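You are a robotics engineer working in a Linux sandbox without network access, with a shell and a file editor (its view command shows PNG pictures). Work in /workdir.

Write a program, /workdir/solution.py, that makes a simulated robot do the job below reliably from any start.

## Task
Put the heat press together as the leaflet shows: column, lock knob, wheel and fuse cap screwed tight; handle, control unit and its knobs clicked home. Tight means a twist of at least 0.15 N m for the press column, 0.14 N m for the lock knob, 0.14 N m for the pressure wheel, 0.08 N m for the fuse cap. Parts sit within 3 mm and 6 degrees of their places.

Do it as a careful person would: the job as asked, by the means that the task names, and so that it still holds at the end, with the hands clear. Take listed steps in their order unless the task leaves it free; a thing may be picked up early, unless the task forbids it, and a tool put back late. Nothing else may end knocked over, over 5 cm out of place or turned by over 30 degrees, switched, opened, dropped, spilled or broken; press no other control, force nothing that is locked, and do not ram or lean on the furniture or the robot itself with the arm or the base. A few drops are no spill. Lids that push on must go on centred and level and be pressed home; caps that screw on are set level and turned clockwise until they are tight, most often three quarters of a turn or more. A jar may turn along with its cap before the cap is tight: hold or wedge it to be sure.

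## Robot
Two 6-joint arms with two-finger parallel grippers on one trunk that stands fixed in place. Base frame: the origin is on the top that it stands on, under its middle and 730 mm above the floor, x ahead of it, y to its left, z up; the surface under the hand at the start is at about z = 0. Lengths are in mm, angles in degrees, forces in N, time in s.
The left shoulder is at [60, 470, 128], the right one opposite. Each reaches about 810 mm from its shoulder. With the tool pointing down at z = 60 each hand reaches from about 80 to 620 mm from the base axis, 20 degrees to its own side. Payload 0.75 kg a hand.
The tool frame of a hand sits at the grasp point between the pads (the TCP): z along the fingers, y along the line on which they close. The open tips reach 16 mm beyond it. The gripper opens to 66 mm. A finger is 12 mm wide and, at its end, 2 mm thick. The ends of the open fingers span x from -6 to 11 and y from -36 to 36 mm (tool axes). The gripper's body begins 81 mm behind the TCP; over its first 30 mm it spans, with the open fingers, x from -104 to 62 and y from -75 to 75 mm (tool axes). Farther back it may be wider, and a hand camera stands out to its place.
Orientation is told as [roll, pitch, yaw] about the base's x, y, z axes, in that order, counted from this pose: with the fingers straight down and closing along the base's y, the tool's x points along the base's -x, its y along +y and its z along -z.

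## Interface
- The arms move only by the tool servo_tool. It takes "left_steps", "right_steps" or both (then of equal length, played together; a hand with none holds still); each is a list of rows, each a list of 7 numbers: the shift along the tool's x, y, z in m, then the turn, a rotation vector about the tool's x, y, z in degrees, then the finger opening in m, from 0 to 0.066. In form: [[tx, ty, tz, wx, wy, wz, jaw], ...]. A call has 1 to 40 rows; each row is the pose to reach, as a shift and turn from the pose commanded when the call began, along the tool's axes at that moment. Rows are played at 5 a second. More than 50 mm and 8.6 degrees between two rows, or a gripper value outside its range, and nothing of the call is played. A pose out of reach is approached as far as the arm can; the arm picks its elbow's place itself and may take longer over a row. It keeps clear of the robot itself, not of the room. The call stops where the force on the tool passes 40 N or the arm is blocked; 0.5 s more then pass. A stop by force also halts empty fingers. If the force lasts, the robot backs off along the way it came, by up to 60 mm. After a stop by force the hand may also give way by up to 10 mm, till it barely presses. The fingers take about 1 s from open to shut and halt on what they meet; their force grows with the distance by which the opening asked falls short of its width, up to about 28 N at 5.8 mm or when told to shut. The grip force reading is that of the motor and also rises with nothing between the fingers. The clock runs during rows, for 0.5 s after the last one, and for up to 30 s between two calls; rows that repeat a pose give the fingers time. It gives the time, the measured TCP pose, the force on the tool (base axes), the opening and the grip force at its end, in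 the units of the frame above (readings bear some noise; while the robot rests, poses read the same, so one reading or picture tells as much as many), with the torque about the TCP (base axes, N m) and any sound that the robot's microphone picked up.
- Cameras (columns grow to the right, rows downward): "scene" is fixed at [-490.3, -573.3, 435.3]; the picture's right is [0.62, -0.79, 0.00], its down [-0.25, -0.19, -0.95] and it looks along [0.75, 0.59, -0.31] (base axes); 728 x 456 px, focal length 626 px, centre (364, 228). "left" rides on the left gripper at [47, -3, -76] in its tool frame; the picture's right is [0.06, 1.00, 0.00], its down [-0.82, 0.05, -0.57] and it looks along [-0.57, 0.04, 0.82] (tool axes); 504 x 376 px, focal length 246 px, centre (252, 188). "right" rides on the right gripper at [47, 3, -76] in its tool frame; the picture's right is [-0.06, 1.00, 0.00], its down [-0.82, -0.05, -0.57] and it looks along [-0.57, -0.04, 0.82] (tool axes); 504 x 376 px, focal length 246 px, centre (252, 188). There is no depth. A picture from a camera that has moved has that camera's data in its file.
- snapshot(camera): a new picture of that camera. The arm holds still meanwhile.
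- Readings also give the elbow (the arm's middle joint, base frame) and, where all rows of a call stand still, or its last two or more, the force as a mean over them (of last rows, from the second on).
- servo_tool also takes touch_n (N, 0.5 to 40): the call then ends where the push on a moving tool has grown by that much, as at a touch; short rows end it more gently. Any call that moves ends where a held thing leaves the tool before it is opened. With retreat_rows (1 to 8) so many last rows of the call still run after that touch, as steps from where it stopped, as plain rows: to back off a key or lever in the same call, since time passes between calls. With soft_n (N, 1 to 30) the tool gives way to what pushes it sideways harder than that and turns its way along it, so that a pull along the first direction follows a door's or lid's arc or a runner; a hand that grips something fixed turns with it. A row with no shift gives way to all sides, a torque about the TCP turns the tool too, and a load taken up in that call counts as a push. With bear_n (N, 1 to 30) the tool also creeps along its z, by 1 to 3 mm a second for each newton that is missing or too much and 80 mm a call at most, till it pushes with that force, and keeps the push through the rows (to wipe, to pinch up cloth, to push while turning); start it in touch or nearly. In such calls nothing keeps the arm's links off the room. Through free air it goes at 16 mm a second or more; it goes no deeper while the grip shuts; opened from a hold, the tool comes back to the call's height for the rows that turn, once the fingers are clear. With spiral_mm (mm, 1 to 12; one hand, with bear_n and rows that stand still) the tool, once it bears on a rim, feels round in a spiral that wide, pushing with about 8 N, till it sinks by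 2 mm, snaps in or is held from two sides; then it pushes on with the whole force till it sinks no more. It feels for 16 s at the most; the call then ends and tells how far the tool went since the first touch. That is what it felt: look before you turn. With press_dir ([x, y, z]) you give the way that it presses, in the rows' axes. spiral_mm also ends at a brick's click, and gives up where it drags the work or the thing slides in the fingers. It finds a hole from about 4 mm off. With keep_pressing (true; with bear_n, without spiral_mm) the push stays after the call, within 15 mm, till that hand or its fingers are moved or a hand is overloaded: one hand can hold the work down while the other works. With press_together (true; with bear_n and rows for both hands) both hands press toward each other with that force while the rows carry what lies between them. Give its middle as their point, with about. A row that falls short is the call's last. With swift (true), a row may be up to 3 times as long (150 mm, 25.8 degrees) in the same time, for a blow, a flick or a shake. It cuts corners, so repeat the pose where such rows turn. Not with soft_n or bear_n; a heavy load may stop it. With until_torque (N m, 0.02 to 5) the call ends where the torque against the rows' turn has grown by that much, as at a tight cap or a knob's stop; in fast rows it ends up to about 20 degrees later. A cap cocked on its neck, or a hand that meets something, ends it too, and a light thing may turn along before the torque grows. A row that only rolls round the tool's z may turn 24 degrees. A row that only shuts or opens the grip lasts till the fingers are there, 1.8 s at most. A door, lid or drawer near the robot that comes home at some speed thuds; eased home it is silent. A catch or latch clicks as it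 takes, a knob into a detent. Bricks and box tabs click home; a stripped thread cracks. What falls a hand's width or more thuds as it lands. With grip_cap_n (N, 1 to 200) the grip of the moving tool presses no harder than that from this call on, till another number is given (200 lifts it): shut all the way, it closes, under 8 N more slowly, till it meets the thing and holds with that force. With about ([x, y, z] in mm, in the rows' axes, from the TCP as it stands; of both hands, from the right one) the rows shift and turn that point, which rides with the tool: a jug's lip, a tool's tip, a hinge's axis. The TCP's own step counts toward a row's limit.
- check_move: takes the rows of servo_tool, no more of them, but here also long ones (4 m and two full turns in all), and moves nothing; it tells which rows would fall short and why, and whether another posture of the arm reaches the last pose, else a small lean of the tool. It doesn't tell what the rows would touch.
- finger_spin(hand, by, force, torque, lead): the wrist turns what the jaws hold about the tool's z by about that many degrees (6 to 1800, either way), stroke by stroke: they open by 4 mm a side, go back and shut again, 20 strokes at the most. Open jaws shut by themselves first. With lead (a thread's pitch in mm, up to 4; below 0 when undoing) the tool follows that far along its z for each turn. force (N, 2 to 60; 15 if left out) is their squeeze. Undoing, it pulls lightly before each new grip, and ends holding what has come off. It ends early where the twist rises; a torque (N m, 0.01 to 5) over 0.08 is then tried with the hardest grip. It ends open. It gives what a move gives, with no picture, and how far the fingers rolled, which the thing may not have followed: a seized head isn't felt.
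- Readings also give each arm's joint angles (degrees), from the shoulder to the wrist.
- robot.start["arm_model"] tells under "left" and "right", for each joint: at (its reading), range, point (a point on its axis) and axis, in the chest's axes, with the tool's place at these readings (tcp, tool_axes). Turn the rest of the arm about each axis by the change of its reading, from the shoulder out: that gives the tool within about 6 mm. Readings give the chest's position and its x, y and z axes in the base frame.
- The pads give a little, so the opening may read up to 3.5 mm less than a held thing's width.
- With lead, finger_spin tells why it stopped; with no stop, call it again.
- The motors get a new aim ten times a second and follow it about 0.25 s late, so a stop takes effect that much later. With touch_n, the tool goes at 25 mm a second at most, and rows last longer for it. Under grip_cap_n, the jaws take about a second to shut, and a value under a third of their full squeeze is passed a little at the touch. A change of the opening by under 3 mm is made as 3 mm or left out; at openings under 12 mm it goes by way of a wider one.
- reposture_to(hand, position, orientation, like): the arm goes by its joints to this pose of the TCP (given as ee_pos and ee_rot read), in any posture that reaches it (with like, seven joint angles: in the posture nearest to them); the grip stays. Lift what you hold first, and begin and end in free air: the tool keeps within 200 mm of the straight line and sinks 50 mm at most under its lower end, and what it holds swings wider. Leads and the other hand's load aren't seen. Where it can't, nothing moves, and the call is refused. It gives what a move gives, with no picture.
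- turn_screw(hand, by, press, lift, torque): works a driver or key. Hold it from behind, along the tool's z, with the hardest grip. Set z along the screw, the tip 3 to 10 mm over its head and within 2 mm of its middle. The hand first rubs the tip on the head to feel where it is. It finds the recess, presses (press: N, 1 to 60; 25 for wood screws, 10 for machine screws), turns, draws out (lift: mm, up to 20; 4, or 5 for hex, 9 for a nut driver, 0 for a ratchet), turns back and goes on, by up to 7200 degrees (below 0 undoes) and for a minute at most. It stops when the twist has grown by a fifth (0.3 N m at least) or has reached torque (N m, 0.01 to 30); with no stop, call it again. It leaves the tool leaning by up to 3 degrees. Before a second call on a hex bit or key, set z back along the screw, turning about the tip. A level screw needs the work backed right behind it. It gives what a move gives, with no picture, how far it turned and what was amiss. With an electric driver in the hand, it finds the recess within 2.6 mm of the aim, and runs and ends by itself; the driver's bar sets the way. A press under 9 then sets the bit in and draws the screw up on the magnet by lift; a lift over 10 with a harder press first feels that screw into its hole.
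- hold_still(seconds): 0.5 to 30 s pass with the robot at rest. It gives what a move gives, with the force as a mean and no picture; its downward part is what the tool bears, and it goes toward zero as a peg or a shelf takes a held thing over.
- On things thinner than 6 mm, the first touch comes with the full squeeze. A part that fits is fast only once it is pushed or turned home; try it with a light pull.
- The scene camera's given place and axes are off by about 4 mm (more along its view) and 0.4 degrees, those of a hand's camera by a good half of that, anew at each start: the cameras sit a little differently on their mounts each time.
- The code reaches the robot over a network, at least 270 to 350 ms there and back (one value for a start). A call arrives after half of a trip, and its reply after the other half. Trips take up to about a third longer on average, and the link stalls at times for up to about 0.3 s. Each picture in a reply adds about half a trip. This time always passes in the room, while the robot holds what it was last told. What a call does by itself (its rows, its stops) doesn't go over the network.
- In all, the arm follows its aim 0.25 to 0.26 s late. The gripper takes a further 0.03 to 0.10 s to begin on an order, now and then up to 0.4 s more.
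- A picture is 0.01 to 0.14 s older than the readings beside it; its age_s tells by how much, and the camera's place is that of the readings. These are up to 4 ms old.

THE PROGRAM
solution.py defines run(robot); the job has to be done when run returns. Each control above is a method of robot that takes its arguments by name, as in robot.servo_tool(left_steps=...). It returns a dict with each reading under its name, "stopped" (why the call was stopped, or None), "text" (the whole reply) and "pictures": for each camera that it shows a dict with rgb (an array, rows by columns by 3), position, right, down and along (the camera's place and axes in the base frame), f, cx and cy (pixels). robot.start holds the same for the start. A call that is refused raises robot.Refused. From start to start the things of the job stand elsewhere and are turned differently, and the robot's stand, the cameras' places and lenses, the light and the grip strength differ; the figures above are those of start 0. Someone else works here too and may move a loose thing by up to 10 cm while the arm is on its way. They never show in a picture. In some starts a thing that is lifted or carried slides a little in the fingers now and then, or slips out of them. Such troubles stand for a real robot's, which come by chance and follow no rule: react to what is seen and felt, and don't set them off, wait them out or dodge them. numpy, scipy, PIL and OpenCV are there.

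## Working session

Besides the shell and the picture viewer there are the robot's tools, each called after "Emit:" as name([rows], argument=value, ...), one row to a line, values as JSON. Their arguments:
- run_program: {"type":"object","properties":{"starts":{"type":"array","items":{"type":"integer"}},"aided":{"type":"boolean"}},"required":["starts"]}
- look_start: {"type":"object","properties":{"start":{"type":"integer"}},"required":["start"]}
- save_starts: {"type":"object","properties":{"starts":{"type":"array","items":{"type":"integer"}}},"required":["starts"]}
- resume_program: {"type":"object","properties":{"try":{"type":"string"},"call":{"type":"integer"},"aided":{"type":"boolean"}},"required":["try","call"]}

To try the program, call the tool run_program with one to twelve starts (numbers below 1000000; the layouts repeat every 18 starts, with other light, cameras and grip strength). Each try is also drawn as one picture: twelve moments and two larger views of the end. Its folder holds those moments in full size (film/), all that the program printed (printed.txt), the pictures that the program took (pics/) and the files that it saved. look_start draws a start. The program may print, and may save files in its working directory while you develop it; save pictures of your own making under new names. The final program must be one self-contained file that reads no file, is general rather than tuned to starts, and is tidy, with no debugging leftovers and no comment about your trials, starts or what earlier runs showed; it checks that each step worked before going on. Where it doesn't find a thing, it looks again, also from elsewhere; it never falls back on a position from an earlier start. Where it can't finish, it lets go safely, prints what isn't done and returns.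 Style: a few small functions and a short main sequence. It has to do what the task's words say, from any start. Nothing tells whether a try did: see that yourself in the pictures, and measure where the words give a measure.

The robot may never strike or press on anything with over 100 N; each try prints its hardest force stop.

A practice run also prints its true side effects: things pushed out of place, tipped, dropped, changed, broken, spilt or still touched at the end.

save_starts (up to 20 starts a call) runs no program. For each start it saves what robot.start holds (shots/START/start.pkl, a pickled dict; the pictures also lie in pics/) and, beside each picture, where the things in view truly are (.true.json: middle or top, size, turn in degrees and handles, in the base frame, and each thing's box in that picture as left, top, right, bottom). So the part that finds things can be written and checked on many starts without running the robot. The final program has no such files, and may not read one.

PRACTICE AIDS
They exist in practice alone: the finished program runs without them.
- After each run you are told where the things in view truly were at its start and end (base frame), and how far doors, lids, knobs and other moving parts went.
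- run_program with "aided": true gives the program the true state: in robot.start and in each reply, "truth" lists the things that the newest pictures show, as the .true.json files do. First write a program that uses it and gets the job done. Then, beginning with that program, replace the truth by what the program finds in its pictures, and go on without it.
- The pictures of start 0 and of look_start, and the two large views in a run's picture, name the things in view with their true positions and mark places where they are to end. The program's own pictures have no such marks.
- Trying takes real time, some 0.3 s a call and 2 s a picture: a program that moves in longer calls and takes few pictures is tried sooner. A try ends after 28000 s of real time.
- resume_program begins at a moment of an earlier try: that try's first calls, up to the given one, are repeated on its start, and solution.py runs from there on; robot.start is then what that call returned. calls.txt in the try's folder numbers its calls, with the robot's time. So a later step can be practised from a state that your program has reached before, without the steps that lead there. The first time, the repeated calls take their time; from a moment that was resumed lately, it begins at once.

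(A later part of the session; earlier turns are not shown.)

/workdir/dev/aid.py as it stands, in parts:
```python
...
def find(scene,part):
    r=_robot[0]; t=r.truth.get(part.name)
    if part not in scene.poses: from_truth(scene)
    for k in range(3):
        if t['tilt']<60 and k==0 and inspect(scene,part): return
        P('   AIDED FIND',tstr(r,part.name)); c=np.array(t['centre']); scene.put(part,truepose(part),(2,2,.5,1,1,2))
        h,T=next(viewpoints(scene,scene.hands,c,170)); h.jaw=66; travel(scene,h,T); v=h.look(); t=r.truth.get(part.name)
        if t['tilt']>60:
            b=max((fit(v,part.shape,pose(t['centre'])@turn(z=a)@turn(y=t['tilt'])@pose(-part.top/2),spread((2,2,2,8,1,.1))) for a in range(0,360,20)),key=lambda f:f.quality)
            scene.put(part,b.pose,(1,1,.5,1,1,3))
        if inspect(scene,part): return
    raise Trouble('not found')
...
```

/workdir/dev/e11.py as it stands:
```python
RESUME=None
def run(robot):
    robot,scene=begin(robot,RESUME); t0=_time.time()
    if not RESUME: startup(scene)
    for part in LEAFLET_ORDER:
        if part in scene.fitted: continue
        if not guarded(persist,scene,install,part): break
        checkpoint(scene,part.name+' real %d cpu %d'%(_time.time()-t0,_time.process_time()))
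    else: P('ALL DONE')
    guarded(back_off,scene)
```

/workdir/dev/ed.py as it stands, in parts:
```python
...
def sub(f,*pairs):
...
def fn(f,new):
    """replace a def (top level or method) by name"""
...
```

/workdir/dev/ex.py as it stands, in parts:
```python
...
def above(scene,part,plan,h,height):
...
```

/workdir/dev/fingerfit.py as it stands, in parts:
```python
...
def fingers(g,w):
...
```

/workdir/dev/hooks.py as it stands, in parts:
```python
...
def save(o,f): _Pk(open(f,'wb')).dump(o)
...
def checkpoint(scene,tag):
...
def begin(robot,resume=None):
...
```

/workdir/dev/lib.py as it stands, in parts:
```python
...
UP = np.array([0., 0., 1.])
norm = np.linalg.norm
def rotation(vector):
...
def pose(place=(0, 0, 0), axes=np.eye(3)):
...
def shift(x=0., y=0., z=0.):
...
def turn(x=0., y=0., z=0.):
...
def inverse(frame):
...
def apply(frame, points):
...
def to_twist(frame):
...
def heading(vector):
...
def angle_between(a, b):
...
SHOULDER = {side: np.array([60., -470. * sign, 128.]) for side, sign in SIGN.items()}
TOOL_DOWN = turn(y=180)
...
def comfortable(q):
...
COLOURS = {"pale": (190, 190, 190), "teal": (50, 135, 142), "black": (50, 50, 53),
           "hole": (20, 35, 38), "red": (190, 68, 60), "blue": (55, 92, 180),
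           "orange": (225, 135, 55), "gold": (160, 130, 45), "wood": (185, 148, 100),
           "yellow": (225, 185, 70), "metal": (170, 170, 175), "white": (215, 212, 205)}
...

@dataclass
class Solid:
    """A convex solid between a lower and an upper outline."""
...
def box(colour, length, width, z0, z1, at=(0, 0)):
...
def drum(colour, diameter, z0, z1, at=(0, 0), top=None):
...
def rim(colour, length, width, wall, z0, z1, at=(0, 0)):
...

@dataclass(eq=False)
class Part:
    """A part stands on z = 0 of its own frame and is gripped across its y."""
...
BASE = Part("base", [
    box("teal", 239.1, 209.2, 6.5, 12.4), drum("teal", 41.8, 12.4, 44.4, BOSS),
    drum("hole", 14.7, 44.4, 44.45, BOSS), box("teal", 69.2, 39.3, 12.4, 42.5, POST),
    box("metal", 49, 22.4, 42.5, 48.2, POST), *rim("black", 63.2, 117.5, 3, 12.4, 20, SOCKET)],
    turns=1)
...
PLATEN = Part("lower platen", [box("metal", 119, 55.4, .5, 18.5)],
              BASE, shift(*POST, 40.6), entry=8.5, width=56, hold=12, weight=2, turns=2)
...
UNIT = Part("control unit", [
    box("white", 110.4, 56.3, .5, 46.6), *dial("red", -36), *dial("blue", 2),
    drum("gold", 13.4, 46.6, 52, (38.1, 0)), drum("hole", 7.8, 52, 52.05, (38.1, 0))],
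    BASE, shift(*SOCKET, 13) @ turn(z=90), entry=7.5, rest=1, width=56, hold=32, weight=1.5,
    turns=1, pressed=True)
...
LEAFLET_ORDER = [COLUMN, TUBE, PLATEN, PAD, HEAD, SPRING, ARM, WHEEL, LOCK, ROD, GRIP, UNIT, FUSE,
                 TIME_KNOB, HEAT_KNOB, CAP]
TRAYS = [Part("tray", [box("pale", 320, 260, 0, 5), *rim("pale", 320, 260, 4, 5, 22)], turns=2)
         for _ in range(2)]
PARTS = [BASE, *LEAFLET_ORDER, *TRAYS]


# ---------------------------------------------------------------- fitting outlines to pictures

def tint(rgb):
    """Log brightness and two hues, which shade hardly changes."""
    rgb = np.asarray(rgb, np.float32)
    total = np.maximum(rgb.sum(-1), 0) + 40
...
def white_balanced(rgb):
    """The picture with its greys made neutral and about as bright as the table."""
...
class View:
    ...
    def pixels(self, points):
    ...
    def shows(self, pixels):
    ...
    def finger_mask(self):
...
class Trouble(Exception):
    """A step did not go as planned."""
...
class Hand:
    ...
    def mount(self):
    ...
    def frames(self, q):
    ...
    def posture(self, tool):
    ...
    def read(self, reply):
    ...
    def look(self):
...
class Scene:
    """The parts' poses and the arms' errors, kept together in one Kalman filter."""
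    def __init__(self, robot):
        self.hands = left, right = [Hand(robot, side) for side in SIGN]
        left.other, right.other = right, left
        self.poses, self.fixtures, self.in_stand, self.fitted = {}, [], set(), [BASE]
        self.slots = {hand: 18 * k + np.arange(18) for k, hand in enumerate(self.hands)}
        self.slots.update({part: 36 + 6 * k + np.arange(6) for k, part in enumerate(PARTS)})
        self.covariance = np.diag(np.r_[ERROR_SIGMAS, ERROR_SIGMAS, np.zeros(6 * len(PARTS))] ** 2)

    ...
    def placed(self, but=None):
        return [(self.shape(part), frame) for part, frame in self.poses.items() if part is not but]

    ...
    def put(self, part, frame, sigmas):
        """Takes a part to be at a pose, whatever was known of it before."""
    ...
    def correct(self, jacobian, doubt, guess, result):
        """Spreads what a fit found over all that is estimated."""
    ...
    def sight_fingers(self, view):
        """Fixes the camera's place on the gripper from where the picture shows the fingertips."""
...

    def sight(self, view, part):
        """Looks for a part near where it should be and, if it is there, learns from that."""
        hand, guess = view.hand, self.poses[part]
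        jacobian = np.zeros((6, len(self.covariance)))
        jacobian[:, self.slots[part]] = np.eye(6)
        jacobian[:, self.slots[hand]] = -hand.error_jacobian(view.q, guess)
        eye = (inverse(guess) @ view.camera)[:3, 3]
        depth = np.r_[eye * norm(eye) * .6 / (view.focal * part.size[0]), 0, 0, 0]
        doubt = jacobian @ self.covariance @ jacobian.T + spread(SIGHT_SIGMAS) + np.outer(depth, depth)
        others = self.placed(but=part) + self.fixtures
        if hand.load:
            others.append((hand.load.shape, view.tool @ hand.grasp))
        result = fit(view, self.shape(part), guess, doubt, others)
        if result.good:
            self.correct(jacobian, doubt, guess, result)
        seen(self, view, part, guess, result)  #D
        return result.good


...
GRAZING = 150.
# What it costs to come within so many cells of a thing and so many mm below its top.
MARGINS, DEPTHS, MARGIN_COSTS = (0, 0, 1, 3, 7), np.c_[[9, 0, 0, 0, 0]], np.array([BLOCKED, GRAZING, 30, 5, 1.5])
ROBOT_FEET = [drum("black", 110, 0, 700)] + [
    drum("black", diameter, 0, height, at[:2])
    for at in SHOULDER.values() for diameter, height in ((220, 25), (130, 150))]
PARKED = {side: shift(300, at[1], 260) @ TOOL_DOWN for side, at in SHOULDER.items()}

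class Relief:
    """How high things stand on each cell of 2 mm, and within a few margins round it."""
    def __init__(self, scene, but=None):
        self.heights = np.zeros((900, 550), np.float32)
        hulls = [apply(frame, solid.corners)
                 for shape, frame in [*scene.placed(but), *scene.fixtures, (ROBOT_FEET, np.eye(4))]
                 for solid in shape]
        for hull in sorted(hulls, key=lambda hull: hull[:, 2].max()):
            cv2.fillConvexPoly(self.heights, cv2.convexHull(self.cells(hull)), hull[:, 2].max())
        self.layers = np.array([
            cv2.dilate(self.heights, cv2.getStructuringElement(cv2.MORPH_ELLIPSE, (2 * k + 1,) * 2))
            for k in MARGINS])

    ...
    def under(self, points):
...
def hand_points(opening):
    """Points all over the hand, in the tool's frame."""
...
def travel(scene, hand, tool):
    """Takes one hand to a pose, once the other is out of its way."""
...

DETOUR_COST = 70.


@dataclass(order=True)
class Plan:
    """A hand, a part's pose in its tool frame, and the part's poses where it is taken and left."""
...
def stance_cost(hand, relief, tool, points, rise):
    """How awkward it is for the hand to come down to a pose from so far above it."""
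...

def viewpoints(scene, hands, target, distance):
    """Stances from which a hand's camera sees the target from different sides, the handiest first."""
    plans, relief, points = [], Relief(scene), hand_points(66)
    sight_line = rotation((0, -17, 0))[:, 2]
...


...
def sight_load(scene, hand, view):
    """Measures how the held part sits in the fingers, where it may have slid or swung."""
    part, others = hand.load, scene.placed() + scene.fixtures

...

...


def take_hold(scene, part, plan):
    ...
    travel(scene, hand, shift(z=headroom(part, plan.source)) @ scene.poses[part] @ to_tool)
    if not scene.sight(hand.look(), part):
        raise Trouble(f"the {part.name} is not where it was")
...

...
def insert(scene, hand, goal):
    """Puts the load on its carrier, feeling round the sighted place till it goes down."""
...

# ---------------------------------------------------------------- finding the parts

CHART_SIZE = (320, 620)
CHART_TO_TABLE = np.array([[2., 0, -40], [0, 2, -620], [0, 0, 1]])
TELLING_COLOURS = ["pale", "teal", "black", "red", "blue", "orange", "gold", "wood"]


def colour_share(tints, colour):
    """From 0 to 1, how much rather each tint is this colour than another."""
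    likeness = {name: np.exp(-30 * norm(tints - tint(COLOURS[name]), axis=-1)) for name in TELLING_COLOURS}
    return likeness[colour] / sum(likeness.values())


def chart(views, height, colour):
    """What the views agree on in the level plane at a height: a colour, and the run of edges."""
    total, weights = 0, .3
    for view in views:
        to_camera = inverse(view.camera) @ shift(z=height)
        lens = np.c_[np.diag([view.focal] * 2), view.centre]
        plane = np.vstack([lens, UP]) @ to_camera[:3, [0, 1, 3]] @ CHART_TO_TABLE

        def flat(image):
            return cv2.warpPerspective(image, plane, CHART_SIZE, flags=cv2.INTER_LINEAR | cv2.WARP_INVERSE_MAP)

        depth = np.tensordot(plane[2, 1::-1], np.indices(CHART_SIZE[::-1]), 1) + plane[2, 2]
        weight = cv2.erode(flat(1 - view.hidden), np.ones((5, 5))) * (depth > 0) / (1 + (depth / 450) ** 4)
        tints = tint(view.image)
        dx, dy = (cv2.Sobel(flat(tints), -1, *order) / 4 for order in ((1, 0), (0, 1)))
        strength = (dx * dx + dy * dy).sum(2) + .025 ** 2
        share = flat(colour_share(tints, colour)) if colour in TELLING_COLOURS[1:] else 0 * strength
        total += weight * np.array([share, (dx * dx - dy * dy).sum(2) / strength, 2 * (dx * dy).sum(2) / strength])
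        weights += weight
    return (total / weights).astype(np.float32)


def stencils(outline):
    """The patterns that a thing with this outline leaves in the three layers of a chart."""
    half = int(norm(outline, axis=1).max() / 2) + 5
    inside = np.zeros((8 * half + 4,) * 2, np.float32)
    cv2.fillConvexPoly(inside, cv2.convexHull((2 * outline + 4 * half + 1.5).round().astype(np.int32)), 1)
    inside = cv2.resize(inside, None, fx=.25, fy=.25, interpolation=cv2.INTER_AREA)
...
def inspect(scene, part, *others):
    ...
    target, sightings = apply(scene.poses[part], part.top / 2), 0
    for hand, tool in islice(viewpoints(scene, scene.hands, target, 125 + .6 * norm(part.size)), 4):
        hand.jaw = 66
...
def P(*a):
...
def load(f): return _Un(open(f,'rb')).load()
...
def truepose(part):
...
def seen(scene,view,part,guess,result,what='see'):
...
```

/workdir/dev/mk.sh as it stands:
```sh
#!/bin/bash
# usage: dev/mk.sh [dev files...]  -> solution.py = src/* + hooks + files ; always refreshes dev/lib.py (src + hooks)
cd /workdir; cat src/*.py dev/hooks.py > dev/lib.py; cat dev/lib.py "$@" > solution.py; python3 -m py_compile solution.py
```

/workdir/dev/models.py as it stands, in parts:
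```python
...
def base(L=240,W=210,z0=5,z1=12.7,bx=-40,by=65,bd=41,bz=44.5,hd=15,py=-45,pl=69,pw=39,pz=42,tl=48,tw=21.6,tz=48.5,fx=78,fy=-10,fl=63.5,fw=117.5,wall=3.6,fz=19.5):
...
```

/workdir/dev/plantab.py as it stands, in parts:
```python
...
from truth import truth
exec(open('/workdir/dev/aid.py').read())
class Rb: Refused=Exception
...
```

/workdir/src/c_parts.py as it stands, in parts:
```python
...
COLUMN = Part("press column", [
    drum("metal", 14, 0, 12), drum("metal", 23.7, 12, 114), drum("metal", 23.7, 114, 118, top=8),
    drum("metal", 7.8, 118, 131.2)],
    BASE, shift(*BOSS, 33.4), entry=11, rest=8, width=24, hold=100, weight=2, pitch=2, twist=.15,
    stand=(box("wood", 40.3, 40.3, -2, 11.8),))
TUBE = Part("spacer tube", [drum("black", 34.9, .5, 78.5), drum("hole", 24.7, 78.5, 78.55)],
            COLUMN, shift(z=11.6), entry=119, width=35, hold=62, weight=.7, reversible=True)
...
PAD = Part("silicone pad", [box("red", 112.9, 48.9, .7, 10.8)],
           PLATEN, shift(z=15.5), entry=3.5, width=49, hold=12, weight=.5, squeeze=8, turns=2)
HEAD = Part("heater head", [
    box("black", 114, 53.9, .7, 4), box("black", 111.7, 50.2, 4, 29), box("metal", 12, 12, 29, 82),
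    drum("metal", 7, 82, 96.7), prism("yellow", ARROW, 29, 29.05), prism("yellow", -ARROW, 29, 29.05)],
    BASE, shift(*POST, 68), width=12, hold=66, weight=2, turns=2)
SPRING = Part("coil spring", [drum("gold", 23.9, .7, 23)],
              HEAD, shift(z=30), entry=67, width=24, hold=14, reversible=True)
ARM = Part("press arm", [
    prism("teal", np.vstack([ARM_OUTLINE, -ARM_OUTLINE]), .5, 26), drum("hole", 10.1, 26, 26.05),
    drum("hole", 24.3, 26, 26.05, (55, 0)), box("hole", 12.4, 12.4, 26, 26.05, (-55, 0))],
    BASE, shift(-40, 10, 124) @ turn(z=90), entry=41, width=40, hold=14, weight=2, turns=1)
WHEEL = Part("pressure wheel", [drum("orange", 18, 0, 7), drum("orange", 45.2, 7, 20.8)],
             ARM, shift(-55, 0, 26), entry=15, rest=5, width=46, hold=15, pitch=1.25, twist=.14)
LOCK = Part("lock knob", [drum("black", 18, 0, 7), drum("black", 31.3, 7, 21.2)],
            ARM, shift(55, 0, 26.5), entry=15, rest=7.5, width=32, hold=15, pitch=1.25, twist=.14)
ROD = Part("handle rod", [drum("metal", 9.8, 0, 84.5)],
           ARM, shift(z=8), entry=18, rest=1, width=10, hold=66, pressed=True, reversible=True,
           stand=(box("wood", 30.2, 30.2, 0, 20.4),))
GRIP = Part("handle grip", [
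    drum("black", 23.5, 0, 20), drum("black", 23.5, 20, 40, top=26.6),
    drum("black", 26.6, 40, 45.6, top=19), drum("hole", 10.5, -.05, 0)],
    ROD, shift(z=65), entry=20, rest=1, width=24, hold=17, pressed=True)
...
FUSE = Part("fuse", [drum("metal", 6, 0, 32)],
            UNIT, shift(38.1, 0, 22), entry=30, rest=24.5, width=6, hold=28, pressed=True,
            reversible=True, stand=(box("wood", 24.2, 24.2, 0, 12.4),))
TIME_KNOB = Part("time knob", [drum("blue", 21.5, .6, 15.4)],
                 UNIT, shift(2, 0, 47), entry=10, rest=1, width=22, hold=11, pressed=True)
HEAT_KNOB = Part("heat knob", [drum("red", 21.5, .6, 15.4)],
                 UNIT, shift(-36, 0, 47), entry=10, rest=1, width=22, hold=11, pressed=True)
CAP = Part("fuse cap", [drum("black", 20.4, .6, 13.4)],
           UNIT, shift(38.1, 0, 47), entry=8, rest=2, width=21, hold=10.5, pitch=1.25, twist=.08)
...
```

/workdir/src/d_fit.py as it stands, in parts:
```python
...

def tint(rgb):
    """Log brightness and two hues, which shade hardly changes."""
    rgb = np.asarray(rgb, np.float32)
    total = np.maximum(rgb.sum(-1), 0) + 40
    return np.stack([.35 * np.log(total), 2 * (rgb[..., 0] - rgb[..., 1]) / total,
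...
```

View /workdir/view/m.png

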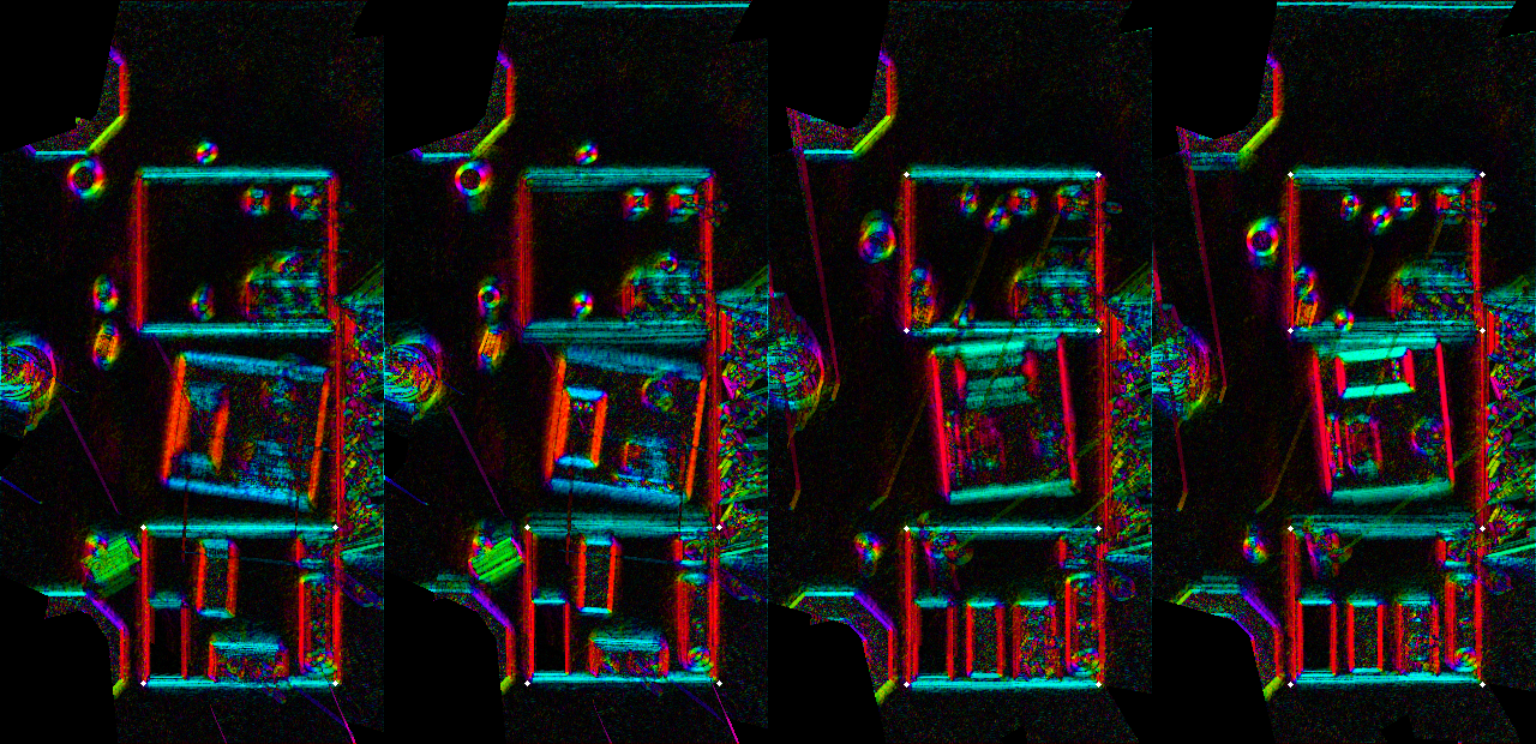

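```bash
cd /workdir && python3 - <<'E'
import sys; sys.path.insert(0,'dev')
from ed import *
sub('c','*rim("pale", 320, 260, 4, 5, 22)','*rim("white", 320, 260, 4, 5, 22)')
sub('g','np.c_[[9, 0','np.c_[[13, 0','((220, 25), (130, 150))','((220, 30), (130, 150))',
'[*scene.placed(but), *scene.fixtures, (ROBOT_FEET, np.eye(4))]','scene.placed(but)',
'''ROBOT_FEET = [drum("black", 110, 0, 700)] + [
    drum("black", diameter, 0, height, at[:2])
    for at in SHOULDER.values() for diameter, height in ((220, 30), (130, 150))]
''','','''        hulls = [apply(frame, solid.corners)
                 for shape, frame in scene.placed(but)
                 for solid in shape]''','''        hulls = [apply(frame, solid.corners) for shape, frame in scene.placed(but) for solid in shape]''')
sub('c','''PARTS = [BASE, *LEAFLET_ORDER, *TRAYS]
''','''PARTS = [BASE, *LEAFLET_ORDER, *TRAYS]

# What the hands keep away from: the wall and the robot's own feet, and the leaflet behind the base.
ROOM = [box("pale", 1200, 100, 0, 900, (300, -675)), drum("black", 110, 0, 700)] + [
    drum("black", diameter, 0, height, at[:2])
    for at in SHOULDER.values() for diameter, height in ((220, 30), (130, 150))]
LEAFLET = [box("pale", 24, 500, 0, 34 * (k + 1), (531 + 24 * k, 0)) for k in range(8)]
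''')
sub('f','= {}, [], set(), [BASE]','= {}, [(ROOM, np.eye(4))], set(), [BASE]',
'''        self.poses, self.fixtures, self.in_stand, self.fitted = {}, [(ROOM, np.eye(4))], set(), [BASE]
''','''        self.poses, self.fixtures, self.fitted = {}, [(ROOM, np.eye(4))], [BASE]
        self.in_stand = {part for part in PARTS if part.stand}
''',
'''        return [(self.shape(part), frame) for part, frame in self.poses.items() if part is not but]''',
'''        return self.fixtures + [(self.shape(part), frame)
                                for part, frame in self.poses.items() if part is not but]''',
'def sight(self, view, part):','def sight(self, view, part, learn=True):','self.placed(but=part) + self.fixtures','self.placed(but=part)',
'''        if result.good:
            self.correct(jacobian, doubt, guess, result)
        seen(self, view, part, guess, result)  #D
        return result.good''','''        if result.good and learn:
            self.correct(jacobian, doubt, guess, result)
        if learn: seen(self, view, part, guess, result)  #D
        return result''')
sub('h','scene.placed() + scene.fixtures','scene.placed()','if not scene.sight(hand.look(), part):','if not scene.sight(hand.look(), part).good:')
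open('src/i_find.py','w').write('''# ---------------------------------------------------------------- finding the parts

CHART_SIZE = (320, 620)
CHART_TO_TABLE = np.array([[2., 0, -40], [0, 2, -620], [0, 0, 1]])
CHART_CELLS = np.dstack([*np.indices(CHART_SIZE[::-1])[::-1], np.ones(CHART_SIZE[::-1])])
TELLING_COLOURS = ["teal", "black", "red", "blue", "orange", "gold", "wood"]
FLOORS = [part.shape[0] for part in (BASE, *TRAYS)]


def colour_share(tints, colour):
    """From 0 to 1, how much rather each tint is this colour than another."""
    likeness = {name: np.exp(-30 * norm(tints - tint(COLOURS[name]), axis=-1))
                for name in ("pale", *TELLING_COLOURS)}
    return likeness.get(colour, 0) * (colour != "pale") / sum(likeness.values())


def unexplained(scene, view):
    """The pixels that show neither the fingers nor a thing that is known."""
    covered, to_camera = view.hidden.copy(), inverse(view.camera)
    for shape, frame in scene.placed():
        for solid in shape:
            corners = apply(to_camera @ frame, solid.corners)
            if corners[:, 2].min() > 20 and solid not in FLOORS:
                cv2.fillConvexPoly(covered, cv2.convexHull(view.pixels(corners).round().astype(np.int32)), 1)
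    return 1 - covered


def chart(scene, views, height, colour):
    """What the views agree on in the level plane at a height: a colour, and the run of edges."""
    total, weights = 0, .3
    for view in views:
        lens = np.vstack([np.c_[view.focal * np.eye(2), view.centre], UP])
        plane = lens @ (inverse(view.camera) @ shift(z=height))[:3, [0, 1, 3]] @ CHART_TO_TABLE
        image, usable = (cv2.warpPerspective(each, np.linalg.inv(plane), CHART_SIZE)
                         for each in (view.image, unexplained(scene, view)))
        depth, tints = CHART_CELLS @ plane[2], tint(image)
        weight = cv2.erode(usable, np.ones((3, 3))) * (depth > 0) / (1 + (depth / 450) ** 4)
        dx, dy = (cv2.Sobel(tints, -1, *order) / 4 for order in ((1, 0), (0, 1)))
        runs = np.array([dx * dx - dy * dy, 2 * dx * dy]).sum(3) / ((dx * dx + dy * dy).sum(2) + 6e-4)
        total, weights = total + weight * [colour_share(tints, colour), *runs], weights + weight
    return (total / weights).astype(np.float32)


def stencils(outline):
    """The patterns that a thing with this outline leaves in the three layers of a chart."""
    half = int(norm(outline, axis=1).max() / 2) + 5
    inside = np.zeros((8 * half + 4,) * 2, np.float32)
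    cv2.fillConvexPoly(inside, cv2.convexHull((2 * outline + 4 * half + 1.5).round().astype(np.int32)), 1)
    inside = cv2.resize(inside, None, fx=.25, fy=.25, interpolation=cv2.INTER_AREA)
    around = cv2.dilate(inside, cv2.getStructuringElement(cv2.MORPH_ELLIPSE, (7, 7))) - inside
    dy, dx = np.gradient(cv2.GaussianBlur(inside, (0, 0), .8))
    runs = np.array([dx * dx - dy * dy, 2 * dx * dy]) / (dx * dx + dy * dy).sum()
    return inside / inside.sum() - around / around.sum(), *runs


def likely_places(scene, views, shape, attitude, free):
    """Where and how turned a shape in some attitude matches the chart best, with the scores."""
    main = max(shape, key=lambda solid: np.ptp(solid.corners, axis=0).prod())
    _, y, z = apply(attitude, main.corners).T
    layers = chart(scene, views, z[y > y.max() - .01].max() + 2, main.colour)
    corners = apply(attitude, np.vstack([solid.corners for solid in shape if solid.colour == main.colour]))
    radius = norm(corners[:, :2], axis=1).max()
    yaws = np.arange(0, 180, min(170 / radius, 15)) if radius > 1.1 * corners[:, 1].max() else [0]
    scores = np.array([sum(cv2.filter2D(layer, -1, stencil) for layer, stencil in
                           zip(layers, stencils(apply(turn(z=yaw), corners)[:, :2]))) for yaw in yaws])
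    best = scores.max(0) * free
    return [(best[cell], shift(*CHART_TO_TABLE[:2] @ CHART_CELLS[cell]) @ turn(z=yaws[scores[:, *cell].argmax()]))
            for cell in zip(*np.nonzero((best == cv2.dilate(best, np.ones((11, 11)))) & (best > .25)))]


def attitudes(scene, part):
    """The ways in which a part may rest on a level surface."""
    if part in scene.in_stand or part not in LEAFLET_ORDER:
        return [np.eye(4)]
    sides = [turn(y=90)] if part.turns > 4 else [turn(x=90), turn(x=-90)][:3 - part.turns]
    lying = [side @ pose(-part.top / 2) for side in sides]
    return [np.eye(4)] + [shift(z=-apply(each, part.corners)[:, 2].min()) @ each for each in lying]


def guesses(scene, part, views):
    """Poses at which the views suggest a part, each with its score and its deviations."""
    relief, found = Relief(scene), []
    free = (relief.under(CHART_CELLS.reshape(-1, 3) @ CHART_TO_TABLE.T) < 26).reshape(CHART_SIZE[::-1])
    for attitude in attitudes(scene, part):
        shape = part.stand if part in scene.in_stand else part.shape
        found += [(*each, attitude) for each in likely_places(scene, views, shape, attitude, free)]
    for score, place, attitude in sorted(found, key=lambda each: -each[0])[:5]:
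        ground = relief.under(apply(place, 1.15 * apply(attitude, part.corners)))
        askew = part.turns > 4 and part not in scene.in_stand and np.ptp(ground) > 3
        sigmas = (3, 3, 3, 7, 7, 4) if askew else (3, 3, .4, .2, .2, 4)
        floor = np.percentile(ground, 35, method="lower") * (part in LEAFLET_ORDER)
        ends = part.turns == 1 or (attitude[2, 2] < .5 and not part.reversible)
        for yaw in range(0, 360, 90 if part is BASE else 180 if ends else 360):
            yield score, shift(z=floor) @ place @ turn(z=yaw) @ attitude, sigmas


def best_views(views, part, frame):
    """The views that show some of a part, the most telling first."""
    def worth(view):
        corners = apply(inverse(view.camera) @ frame, part.corners)
        return view.shows(view.pixels(corners)).mean() ** 2 / corners[:, 2].mean()

    return [view for view in sorted(views, key=worth, reverse=True) if worth(view) > 2e-4]


def locate(scene, part, views):
    """Finds a part in the views, wherever and however it rests. Tells whether it is there."""
    def merit(score, frame, sigmas):
        scene.put(part, frame, sigmas)
        fits = [scene.sight(view, part, learn=False) for view in best_views(views, part, frame)[:3]]
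        quality = sum(each.quality * each.count for each in fits) / (sum(each.count for each in fits) + 20)
        judged(part, score, frame, quality)  #D
        return quality * score ** .5 * (quality > .45)

    scene.poses.pop(part, None)
    options = [(merit(*guess), guess) for guess in list(guesses(scene, part, views))]
    scene.poses.pop(part, None)
    best, guess = max(options, key=lambda option: option[0], default=(0, None))
    judged(part)  #D
    if best:
        scene.put(part, *guess[1:])
        for view in best_views(views, part, guess[1])[:3]:
            scene.sight(view, part)
    return best > 0


def look_from(scene, hand, tool):
    hand.jaw = 66
    travel(scene, hand, tool)
    return hand.look()


def survey(scene, swivel=0):
    """Views of the whole work area from high above."""
    postures = [np.array([waist, shoulder, elbow, 0, wrist, swivel]) for waist in (15, 45, 75)
                for shoulder, elbow, wrist in ((-11, 95, 116), (22, 62, 112))]
    return [look_from(scene, hand, hand.frames(q)[-1]) for hand in scene.hands for q in postures]


def close_views(scene, part, frame):
    """Views of a part from nearby, each taken when it is asked for."""
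    for hand, tool in viewpoints(scene, scene.hands, apply(frame, part.top / 2), 125 + .6 * norm(part.size)):
        yield look_from(scene, hand, tool)


def inspect(scene, part, *others):
    """Sights a part from two sides, and the others along with it. Tells whether it is there."""
    sightings = 0
    for view in islice(close_views(scene, part, scene.poses[part]), 4):
        for other in others[::-1]:
            scene.sight(view, other)
        sightings += scene.sight(view, part).good
        if sightings == 2:
            break
    return sightings > 0


def calibration_views(scene, hand, target):
    """Views of a target with the wrist in very different postures."""
    views = []
    for lean, roll, spin in ((15, 0, 0), (10, 15, -70), (15, -10, -140), (30, -20, 0), (5, -15, 70), (15, 15, 140)):
        for more in range(0, 50, 5):
            tool = facing(hand, target, 270, lean + more, spin, roll)
            if comfortable(hand.posture(tool)) and tool[2, 3] > 160 and tool[0, 3] < 410:
                views.append(look_from(scene, hand, tool))
                break
    return views


def calibrate(scene, views):
    """Learns the arms' errors and the base's pose from views of it, in two passes."""
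    prior = scene.covariance.copy()
    for view in views[::3]:
        scene.sight_fingers(view)
    if not locate(scene, BASE, views):
        return False
    for share in (.3, 1):
        scene.covariance = prior * share
        scene.put(BASE, scene.poses[BASE], (3, 3, .3, .1, .1, 1))
        for view in views[::3]:
            scene.sight_fingers(view)
        found = [view.hand for view in best_views(views, BASE, scene.poses[BASE]) if scene.sight(view, BASE).good]
    return all(found.count(hand) > 2 for hand in scene.hands)


''')
sub('b','@dataclass\nclass Solid','@dataclass(eq=False)\nclass Solid')
s=open('src/g_plan.py').read()
s=s[:s.index('def viewpoints')]+'''def facing(hand, target, distance, lean, spin, roll=0):
    """The tool's pose in which its camera has the target in view, in front of the fingers."""
    return (pose(target) @ turn(z=heading(target - SHOULDER[hand.side])) @ turn(y=-lean) @ turn(x=roll)
            @ turn(z=spin) @ TOOL_DOWN @ pose(-hand.mount[:3, 3] - distance * SIGHT_LINE))


def viewpoints(scene, target, distance):
    """Stances from which a hand's camera sees the target from different sides, the handiest first."""
    plans, relief, points = [], Relief(scene), hand_points(66)
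    for hand, lean, spin in product(scene.hands, (0, 20, 40, 55), range(-150, 151, 30)):
        tool = facing(hand, target, distance, lean, spin)
        cost = stance_cost(hand, relief, tool, points, 0) + relief.cost(apply(tool, points) - 15 * UP)
        plans.append(Plan(cost + np.abs(hand.posture(tool) - hand.q).sum() / 12, hand, None, tool))
    used = []
    for plan in sorted(plans):
        along = plan.source[:3, :3] @ SIGHT_LINE
        if plan.cost < GRAZING + 30 and all(angle_between(along, other) > 20 for other in used):
            used.append(along)
            yield plan.hand, plan.source


'''
s=s.replace('DETOUR_COST = 70.\n','DETOUR_COST = 70.\nSIGHT_LINE = rotation((0, -17, 0))[:, 2]\n')
open('src/g_plan.py','w').write(s)
sub('i','viewpoints(scene, scene.hands, ','viewpoints(scene, ')
sub('dev/aid.py','viewpoints(scene,scene.hands,','viewpoints(scene,')
open('dev/hooks.py','a').write('''_jd=[]
def judged(part,score=None,frame=None,quality=None):
    if score is not None: return _jd.append((quality*score**.5,score,quality,frame))
    P(' %d locate %s:'%(_robot[0].n,part.name),' | '.join('%.2f s%.2f q%.2f (%.0f %.0f) %s%.0f'%(m,s,q,*apply(T,part.top/2)[:2],'U' if T[2,2]>.5 else 'L',heading(T[:3,0] if T[2,2]>.5 else T[:3,2])) for m,s,q,T in sorted(_jd,key=lambda j:-j[0])[:3])); _jd.clear()
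''')
E
dev/mk.sh dev/aid.py dev/e11.py; cat > dev/det.py <<'E'
import sys,time,types,os; sys.path.insert(0,'/workdir/dev')
from lib import *
import lib
def fresh(run):
    views,cal,truth=load('/workdir/runs/%s/survey.pkl'%run)
    hands=[views[0].hand,views[-1].hand]
    H=lib.Hand; it=iter(hands); lib.Hand=lambda r,s:next(it); scene=Scene(None); lib.Hand=H
    old=[h.errors for h in hands]
    for h in hands: h.errors=np.zeros(18)
    for v in views+cal: v.image=white_balanced(v.image); v.hidden=v.finger_mask()
    lib._robot[0]=types.SimpleNamespace(n=0,truth=truth)
    return scene,views,cal,truth,old
if __name__=='__main__':
  os.makedirs('/tmp/det',exist_ok=True); os.chdir('/tmp/det')
  V='-v' in sys.argv; lib.seen=lambda *a:None; lines=[]; lib.P=lambda *a:lines.append(' '.join(map(str,a)))
  for run in [a for a in sys.argv[1:] if a[0]!='-']:
    scene,views,cal,truth,old=fresh(run); t0=time.time()
    s,T,_=next(guesses(scene,BASE,views)); t=truth['heat press base']
    ok=calibrate(scene,cal); G=truepose(BASE)@inverse(scene.poses[BASE])
    print(run,'rough %.2f'%s,(T[:2,3]-t['centre'][:2]),'cal',ok,len(cal),'gauge',to_twist(inverse(truepose(BASE))@scene.poses[BASE]),'%.0fs'%(time.time()-t0)); 
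    if V: print(lines[-1])
    scene.fixtures.append((LEAFLET,shift(y=scene.poses[BASE][1,3])))
    for p in TRAYS+sorted(LEAFLET_ORDER,key=lambda p:(p in (PLATEN,UNIT),-p.size.prod())):
        ok=locate(scene,p,views); e=None
        t=truth.get(p.name) or ok and truth.get('platen tray' if scene.poses[p][1,3]>0 else 'control tray') if p in TRAYS or p.name in truth else None
        if ok and t: e=apply(G@scene.poses[p],(0,0,t['size'][2]/2))-t['centre']; tl=angle_between(scene.poses[p][:3,2],UP)-t['tilt']
        m=[float(x.split()[0]) for x in lines[-1].split(':')[1].split('|') if x.strip()]+[0,0]
        if V or not ok or e is not None and (norm(e)>4.5 or abs(tl)>8) or m[0]-m[1]<.06 and p not in TRAYS: print('  ',ok,None if e is None else (e.round(0),round(tl)),lines[-1][10:])
    print('   %.0fs'%(time.time()-t0))
E
python3 dev/det.py -v 030_start4; python3 dev/det.py 030_start0 030_start8
```

```text
030_start4 rough 1.01 [-16.  -2.] cal True 12 gauge [ 4.4  -1.88 -0.   -0.09 -0.07 -0.44] 18s
 0 locate base: 0.72 s1.11 q0.68 (358 96) U-175 | 0.52 s0.60 q0.67 (416 118) U-174 | 0.45 s0.76 q0.52 (362 64) U-173
   True (array([ 0., -4., -1.]), 0) tray: 0.43 s0.60 q0.55 (356 388) U180 | 0.37 s0.58 q0.49 (346 -198) U1 | 0.29 s0.47 q0.43 (326 358) U89
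   True None tray: 0.37 s0.58 q0.49 (346 -198) U1 | 0.23 s0.38 q0.38 (404 74) U7 | 0.17 s0.35 q0.29 (400 124) U7
   True (array([-1., -1., -0.]), 0) heater head: 0.66 s0.86 q0.71 (364 474) U0 | 0.24 s0.53 q0.32 (304 340) U94 | 0.17 s0.54 q0.23 (232 442) U89
   True (array([-0., -1.,  1.]), 0) press arm: 0.94 s1.24 q0.85 (476 416) U89 | 0.70 s1.24 q0.63 (476 416) U-91 | 0.36 s0.70 q0.43 (452 88) U96
   True (array([-1., -1., -0.]), 0) spacer tube: 0.80 s1.04 q0.78 (142 312) L150 | 0.28 s0.39 q0.44 (304 358) L95 | 0.20 s0.40 q0.31 (316 358) L95
   True (array([ 0., -1., -1.]), 0) press column: 0.66 s0.87 q0.71 (468 296) U179 | 0.16 s0.95 q0.16 (458 -284) U89 | 0.12 s0.56 q0.17 (98 -322) U161
   True (array([-0., -0.,  0.]), 0) silicone pad: 1.10 s1.57 q0.88 (312 342) U94 | 0.05 s0.57 q0.06 (404 -34) L-84 | 0.05 s0.57 q0.06 (404 -34) L96
   True (array([ 3., -2., -0.]), 0) pressure wheel: 0.81 s1.28 q0.72 (100 -322) U0 | 0.20 s0.79 q0.22 (92 -320) L0 | 0.13 s0.79 q0.15 (92 -320) L180
   True (array([ 1., -1.,  0.]), 3) handle grip: 0.90 s1.26 q0.80 (132 -44) L106 | 0.66 s1.26 q0.59 (132 -44) L-74 | 0.33 s0.52 q0.45 (134 -42) U0
   True (array([ 1., -1., -1.]), 0) lock knob: 0.79 s1.05 q0.77 (130 -124) U0 | 0.46 s0.89 q0.49 (132 -128) L125 | 0.38 s0.89 q0.40 (132 -128) L-55
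   True (array([ 0., -3., -1.]), 6) coil spring: 0.52 s0.69 q0.62 (118 288) U0 | 0.38 s0.68 q0.46 (380 -284) L0 | 0.31 s0.58 q0.40 (116 288) L51
   True (array([ 3., -0.,  1.]), 0) handle rod: 0.74 s1.12 q0.70 (456 -286) U0 | 0.19 s0.78 q0.21 (378 -284) U88 | 0.06 s0.37 q0.10 (282 -112) U135
   True (array([ 3., -1.,  0.]), 0) time knob: 0.83 s1.44 q0.70 (296 -364) U0 | 0.51 s1.28 q0.45 (296 -364) L-129 | 0.45 s1.28 q0.40 (296 -364) L51
   True (array([ 2., -2.,  1.]), 0) heat knob: 0.69 s1.45 q0.57 (288 -114) U0 | 0.52 s1.10 q0.49 (288 -114) L-154 | 0.50 s1.10 q0.47 (288 -114) L26
   True (array([ 2., -0.,  1.]), 0) fuse cap: 0.62 s0.95 q0.64 (432 -182) U0 | 0.35 s0.71 q0.42 (432 -184) L-97 | 0.35 s0.71 q0.41 (432 -184) L83
   True (array([ 4., -1.,  2.]), 0) fuse: 0.66 s1.31 q0.57 (380 -284) U0 | 0.09 s0.32 q0.16 (354 184) U99 | 0.03 s0.38 q0.06 (246 168) U10
   True (array([ 1., -1.,  1.]), 0) control unit: 0.58 s0.45 q0.86 (422 -126) U0 | 0.32 s0.45 q0.48 (422 -126) U180 | 0.17 s0.37 q0.28 (414 -136) L-91
   True (array([-1., -1., 16.]), 0) lower platen: 0.64 s0.51 q0.89 (232 442) U91 | 0.13 s0.38 q0.21 (236 76) L-174 | 0.13 s0.38 q0.21 (236 76) L6
   91s
030_start0 rough 0.90 [-3. 14.] cal True 12 gauge [-1.58  3.3   0.03  0.03  0.01 -0.1 ] 17s
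   True (array([ 5., -1.,  0.]), 0) heater head: 0.72 s0.99 q0.73 (404 440) U89 | 0.12 s0.64 q0.15 (234 440) U89 | 0.00 s0.57 q0.00 (-20 62) L88
   True (array([ 6., -2.,  0.]), 0) press arm: 0.93 s1.18 q0.85 (478 414) U89 | 0.71 s1.18 q0.65 (478 414) U-91 | 0.37 s0.63 q0.46 (170 64) U100
   True (array([ 6.,  1., -1.]), 0) spacer tube: 0.66 s1.18 q0.60 (142 316) U0 | 0.18 s0.68 q0.22 (122 -126) L79 | 0.14 s0.57 q0.18 (136 310) L51
   True (array([ 5.,  0., -2.]), 0) press column: 0.64 s0.87 q0.69 (466 296) U179 | 0.19 s0.53 q0.27 (54 -136) U36 | 0.14 s0.93 q0.15 (464 -282) U95
   True (array([ 5., -1.,  0.]), 0) silicone pad: 1.10 s1.54 q0.88 (318 442) U88 | 0.00 s0.48 q0.00 (404 -588) L-90 | 0.00 s0.48 q0.00 (404 -588) L90
   True (array([ 6.,  1., -0.]), 0) coil spring: 0.50 s0.82 q0.55 (74 320) U0 | 0.44 s0.61 q0.56 (388 -282) L92 | 0.39 s0.76 q0.45 (72 322) L10
   True (array([ 7.,  2., -1.]), 0) handle rod: 0.68 s0.93 q0.70 (464 -282) U0 | 0.14 s0.97 q0.14 (384 -280) U88 | 0.08 s0.33 q0.14 (222 398) U88
   True (array([4., 1., 0.]), 0) time knob: 0.82 s1.50 q0.67 (384 -350) U0 | 0.42 s1.25 q0.37 (384 -352) L77 | 0.40 s1.25 q0.35 (384 -352) L-103
   True (array([5., 1., 2.]), 3) heat knob: 0.60 s0.96 q0.61 (308 -86) U0 | 0.33 s0.67 q0.40 (310 -90) L90 | 0.27 s0.55 q0.36 (448 -230) U0
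   True (array([ 5.,  1., -0.]), 0) fuse cap: 0.67 s1.05 q0.66 (448 -228) U0 | 0.50 s0.93 q0.52 (448 -230) L56 | 0.50 s0.93 q0.52 (448 -230) L-124
   True (array([-190.,  552.,   -1.]), 90) control unit: 0.41 s0.41 q0.64 (228 430) L-2 | 0.37 s0.41 q0.57 (238 430) L-2 | 0.34 s0.41 q0.52 (228 430) L178
   False None lower platen: 0.19 s0.36 q0.31 (426 -160) L-90 | 0.18 s0.36 q0.30 (426 -160) L90 | 0.01 s0.37 q0.02 (382 -586) L90
   89s
030_start8 rough 0.86 [16.  2.] cal True 12 gauge [ 0.16  3.13  0.09  0.01 -0.01  0.57] 16s
   True (array([ 8.,  2., -1.]), 0) tray: 0.48 s0.61 q0.61 (354 388) U0 | 0.35 s0.48 q0.50 (326 358) U90 | 0.29 s0.36 q0.48 (326 422) U90
   True (array([-6.,  2., -0.]), 0) pressure wheel: 0.83 s1.21 q0.75 (144 -222) U0 | 0.21 s0.62 q0.27 (136 -222) L0 | 0.17 s0.48 q0.24 (154 -226) L180
   True (array([-4.,  1., -1.]), 0) lock knob: 0.60 s0.90 q0.63 (212 -152) U0 | 0.39 s0.87 q0.41 (214 -152) L179 | 0.29 s0.87 q0.31 (214 -152) L-1
   True (array([-1.,  3., -0.]), 0) coil spring: 0.51 s0.83 q0.56 (128 290) U0 | 0.46 s0.66 q0.57 (386 -284) L92 | 0.33 s0.76 q0.38 (128 290) L112
   True (array([-6.,  0., -0.]), 0) handle rod: 0.71 s1.04 q0.70 (462 -284) U0 | 0.13 s0.88 q0.14 (382 -284) U88 | 0.06 s0.29 q0.10 (222 398) U0
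   True (array([-5.,  1.,  0.]), 0) time knob: 0.85 s1.41 q0.72 (342 -256) U0 | 0.52 s1.10 q0.49 (342 -256) L26 | 0.49 s1.10 q0.46 (342 -256) L-154
   True (array([-5.,  1.,  0.]), 0) fuse cap: 0.63 s1.15 q0.59 (294 -282) U0 | 0.41 s0.93 q0.43 (294 -282) L-166 | 0.40 s0.93 q0.42 (294 -282) L14
   True (array([-6.,  1.,  0.]), 0) fuse: 0.72 s1.33 q0.63 (386 -284) U0 | 0.08 s0.36 q0.13 (258 88) U89 | 0.05 s0.34 q0.09 (428 -38) U89
   True (array([-5., -0.,  0.]), 0) control unit: 0.58 s0.42 q0.89 (426 -126) U0 | 0.36 s0.42 q0.56 (426 -126) U180 | 0.34 s0.34 q0.59 (226 428) L1
   89s
```

```bash
cd /workdir && python3 - <<'E'
import sys; sys.path.insert(0,'dev')
from ed import *
fn('i','''
def colour_share(tints, colour):
    """From 0 to 1, how much rather each tint is this colour than another."""
    if colour not in TELLING_COLOURS:
        return 0 * tints[..., 0]
    palette = tint([COLOURS[name] for name in (*TELLING_COLOURS, "pale")])
    gaps = cv2.batchDistance(palette, tints.reshape(-1, 3), cv2.CV_32F, normType=cv2.NORM_L2, K=0)[0]
    likeness = np.exp(-30 * gaps)
    return (likeness[TELLING_COLOURS.index(colour)] / likeness.sum(0)).reshape(tints.shape[:2])
'''.replace('''    gaps = cv2.batchDistance(palette, tints.reshape(-1, 3), cv2.CV_32F, normType=cv2.NORM_L2, K=0)[0]
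    likeness = np.exp(-30 * gaps)
    return (likeness[TELLING_COLOURS.index(colour)] / likeness.sum(0)).reshape(tints.shape[:2])''','''    likeness = [np.exp(-30 * np.sqrt(channel_sum(cv2.subtract(tints, (*each.tolist(), 0)) ** 2))) for each in palette]
    return likeness[TELLING_COLOURS.index(colour)] / sum(likeness)'''))
sub('d','def tint(rgb):','''def channel_sum(values):
    return values[..., 0] + values[..., 1] + values[..., 2]


def tint(rgb):''','np.maximum(rgb.sum(-1), 0)','np.maximum(channel_sum(rgb), 0)')
sub('i','''        runs = np.array([dx * dx - dy * dy, 2 * dx * dy]).sum(3) / ((dx * dx + dy * dy).sum(2) + 6e-4)
''','''        xx, xy, yy = channel_sum(dx * dx), channel_sum(dx * dy), channel_sum(dy * dy)
        runs = [xx - yy, 2 * xy] / (xx + yy + 6e-4)
''','depth, tints = CHART_CELLS @ plane[2], tint(image)','depth, tints = (CHART_CELLS @ plane[2]).astype(np.float32), tint(image)',
'(1 + (depth / 450) ** 4)','(1 + np.square(depth / 450) ** 2)','return (total / weights).astype(np.float32)','return total / weights')
fn('i','''
def guesses(scene, part, views):
    """Poses at which the views suggest a part, each with its score and its deviations."""
    relief, shape = Relief(scene), part.stand if part in scene.in_stand else part.shape
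    free = (relief.under(CHART_CELLS.reshape(-1, 3) @ CHART_TO_TABLE.T) < 26).reshape(CHART_SIZE[::-1])
    for attitude in attitudes(scene, part):
        lying = attitude[2, 2] < .5
        for score, place in likely_places(scene, views, shape, attitude, free):
            under, around = (relief.under(apply(place, k * apply(attitude, part.corners))) for k in (.6, 1.15))
            floor = np.median([*under[under < 15], 5]) * (part in LEAFLET_ORDER)
            askew = part.turns > 4 and part not in scene.in_stand and np.ptp(around) > 3
            sigmas = (3, 3, 3, 7, 7, 4) if askew else (3, 3, .4, .2, .2, 4)
            ends = part.turns == 1 or (lying and not part.reversible)
            for yaw in range(0, 360, 90 if part is BASE else 180 if ends else 360):
                yield score * (.7 if lying else 1), shift(z=floor) @ place @ turn(z=yaw) @ attitude, sigmas
''')
sub('i','''    return [(best[cell], shift(*CHART_TO_TABLE[:2] @ CHART_CELLS[cell]) @ turn(z=yaws[scores[:, *cell].argmax()]))
            for cell in zip(*np.nonzero((best == cv2.dilate(best, np.ones((11, 11)))) & (best > .25)))]
''','''    peaks = (best == cv2.dilate(best, np.ones((15, 15)))) & (best > max(.25, .6 * best.max()))
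    for row, column in sorted(zip(*np.nonzero(peaks)), key=lambda cell: -best[cell])[:4]:
        x, y, _ = CHART_TO_TABLE @ (column, row, 1)
        yield best[row, column], shift(x, y) @ turn(z=yaws[scores[:, row, column].argmax()])
''','views[::3]','views[::4]')
open('src/i_find.py','a').write('''def find_all(scene):
    """Surveys the table, tunes the arms on the base and finds the trays and the loose parts."""
    for swivel in (0, 60, -60):
        views = survey(scene, swivel)
        scene.poses.pop(BASE, None)
        for _, frame, _ in islice(guesses(scene, BASE, views), 1):
            views += [view for hand in scene.hands[::-1] for view in calibration_views(scene, hand, frame[:3, 3])]
        if calibrate(scene, views):
            break
    else:
        raise Trouble("the base is not to be seen")
    scene.fixtures.append((LEAFLET, shift(y=scene.poses[BASE][1, 3])))
    surveyed(views)  #D
    for part in (*TRAYS, ARM, PAD, HEAD, WHEEL, COLUMN, ROD, FUSE, TUBE, UNIT, PLATEN, GRIP, LOCK, CAP,
                 SPRING, TIME_KNOB, HEAT_KNOB):
        locate(scene, part, views[:12])


def find(scene, part):
    """Makes sure from nearby where a part is; if it has gone, surveys the table for it."""
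    for swivel in (0, 70, -70, 140, None):
        if part in scene.poses and locate(scene, part, list(islice(close_views(scene, part), 2))):
            return
        if swivel is not None:
            locate(scene, part, survey(scene, swivel))
    raise Trouble(f"the {part.name} is not to be seen")


''')
sub('i','def close_views(scene, part, frame):','def close_views(scene, part):','''    for hand, tool in viewpoints(scene, apply(frame, part.top / 2), 125 + .6 * norm(part.size)):''','''    for hand, tool in viewpoints(scene, apply(scene.poses[part], part.top / 2), 125 + .6 * norm(part.size)):''','close_views(scene, part, scene.poses[part])','close_views(scene, part)')
open('dev/hooks.py','a').write('''def surveyed(views): save((views[:12],views[12:],_robot[0].truth),'survey.pkl')
''')
sub('dev/det.py','calibrate(scene,cal)','calibrate(scene,views+cal)','TRAYS+sorted(LEAFLET_ORDER,key=lambda p:(p in (PLATEN,UNIT),-p.size.prod()))','(*TRAYS, ARM, PAD, HEAD, WHEEL, COLUMN, ROD, FUSE, TUBE, UNIT, PLATEN, GRIP, LOCK, CAP, SPRING, TIME_KNOB, HEAT_KNOB)',
'G=truepose(BASE)@inverse(scene.poses[BASE])','G=pose((truepose(BASE)-scene.poses[BASE])[:3,3])','norm(e)>4.5','norm(e)>6.5')
E
cat > dev/e12.py <<'E'
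RESUME=None
def guarded(f,*a):
    try: f(*a); return True
    except Exception:
        import traceback; P(traceback.format_exc()[-900:])
def run(robot):
    robot,scene=begin(robot,RESUME); t0=_time.time()
    if not RESUME:
        if not guarded(find_all,scene): return
        for h in scene.hands: P(h.errors)
        checkpoint(scene,'found')
    for part in LEAFLET_ORDER:
        if part in scene.fitted: continue
        if not guarded(persist,scene,install,part): break
        checkpoint(scene,part.name+' real %d cpu %d'%(_time.time()-t0,_time.process_time()))
    else: P('ALL DONE')
    guarded(back_off,scene)
E
dev/mk.sh dev/e12.py; python3 -m cProfile -s tottime dev/det.py 030_start0 030_start8 2>&1 | head -32 | cut -c1-190
```

```text
030_start0 rough 0.90 [-3. 14.] cal True 12 gauge [-0.38  3.58  0.09  0.02  0.01 -0.32] 14s
   True (array([ -67., -123.,   -5.]), 0) fuse cap: 0.57 s0.74 q0.66 (380 -352) U0 | 0.54 s1.13 q0.51 (446 -230) U0 | 0.39 s0.62 q0.49 (446 -230) L125
   True (array([ 63., 122.,   6.]), 0) time knob: 0.37 s0.60 q0.48 (444 -230) U0 | 0.18 s0.29 q0.34 (444 -228) L-129 | 0.18 s0.29 q0.34 (444 -228) L51
   84s
030_start8 rough 0.86 [16.  2.] cal True 12 gauge [ 0.13  3.13  0.13  0.   -0.    0.44] 15s
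   83s
         13827859 function calls (13813165 primitive calls) in 167.310 seconds

   Ordered by: internal time

   ncalls  tottime  percall  cumtime  percall filename:lineno(function)
    11172   91.745    0.008   91.745    0.008 {filter2D}
     5568   19.671    0.004   19.671    0.004 {subtract}
     5594    7.553    0.001   11.964    0.002 lib.py:360(cast_rays)
   765013    6.661    0.000    6.661    0.000 {method 'reduce' of 'numpy.ufunc' objects}
     1728    3.405    0.002    3.405    0.002 {warpPerspective}
   148547    2.169    0.000    2.169    0.000 {built-in method numpy.array}
      934    2.110    0.002    9.267    0.010 lib.py:423(best_slide)
    21402    2.052    0.000    2.052    0.000 {remap}
    15305    1.992    0.000    1.992    0.000 lib.py:293(channel_sum)
      864    1.882    0.002   22.932    0.027 lib.py:1239(colour_share)
       70    1.712    0.024   32.116    0.459 lib.py:1259(chart)
     9604    1.248    0.000   94.219    0.010 {built-in method builtins.sum}
     7145    1.193    0.000    2.345    0.000 lib.py:297(tint)
     9308    1.177    0.000    1.177    0.000 {GaussianBlur}
     5584    1.125    0.000    4.478    0.001 lib.py:410(edge_scores)
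   122323    0.947    0.000    0.947    0.000 {Rodrigues}
     5594    0.851    0.000   15.001    0.003 lib.py:387(visible_outline)
      939    0.822    0.001   32.356    0.034 lib.py:472(fit)
     4650    0.820    0.000    3.809    0.001 lib.py:435(nearest_edges)
     8079    0.639    0.000    0.651    0.000 shape_base.py:380(stack)
   284801    0.585    0.000    0.787    0.000 _twodim_base_impl.py:176(eye)
```

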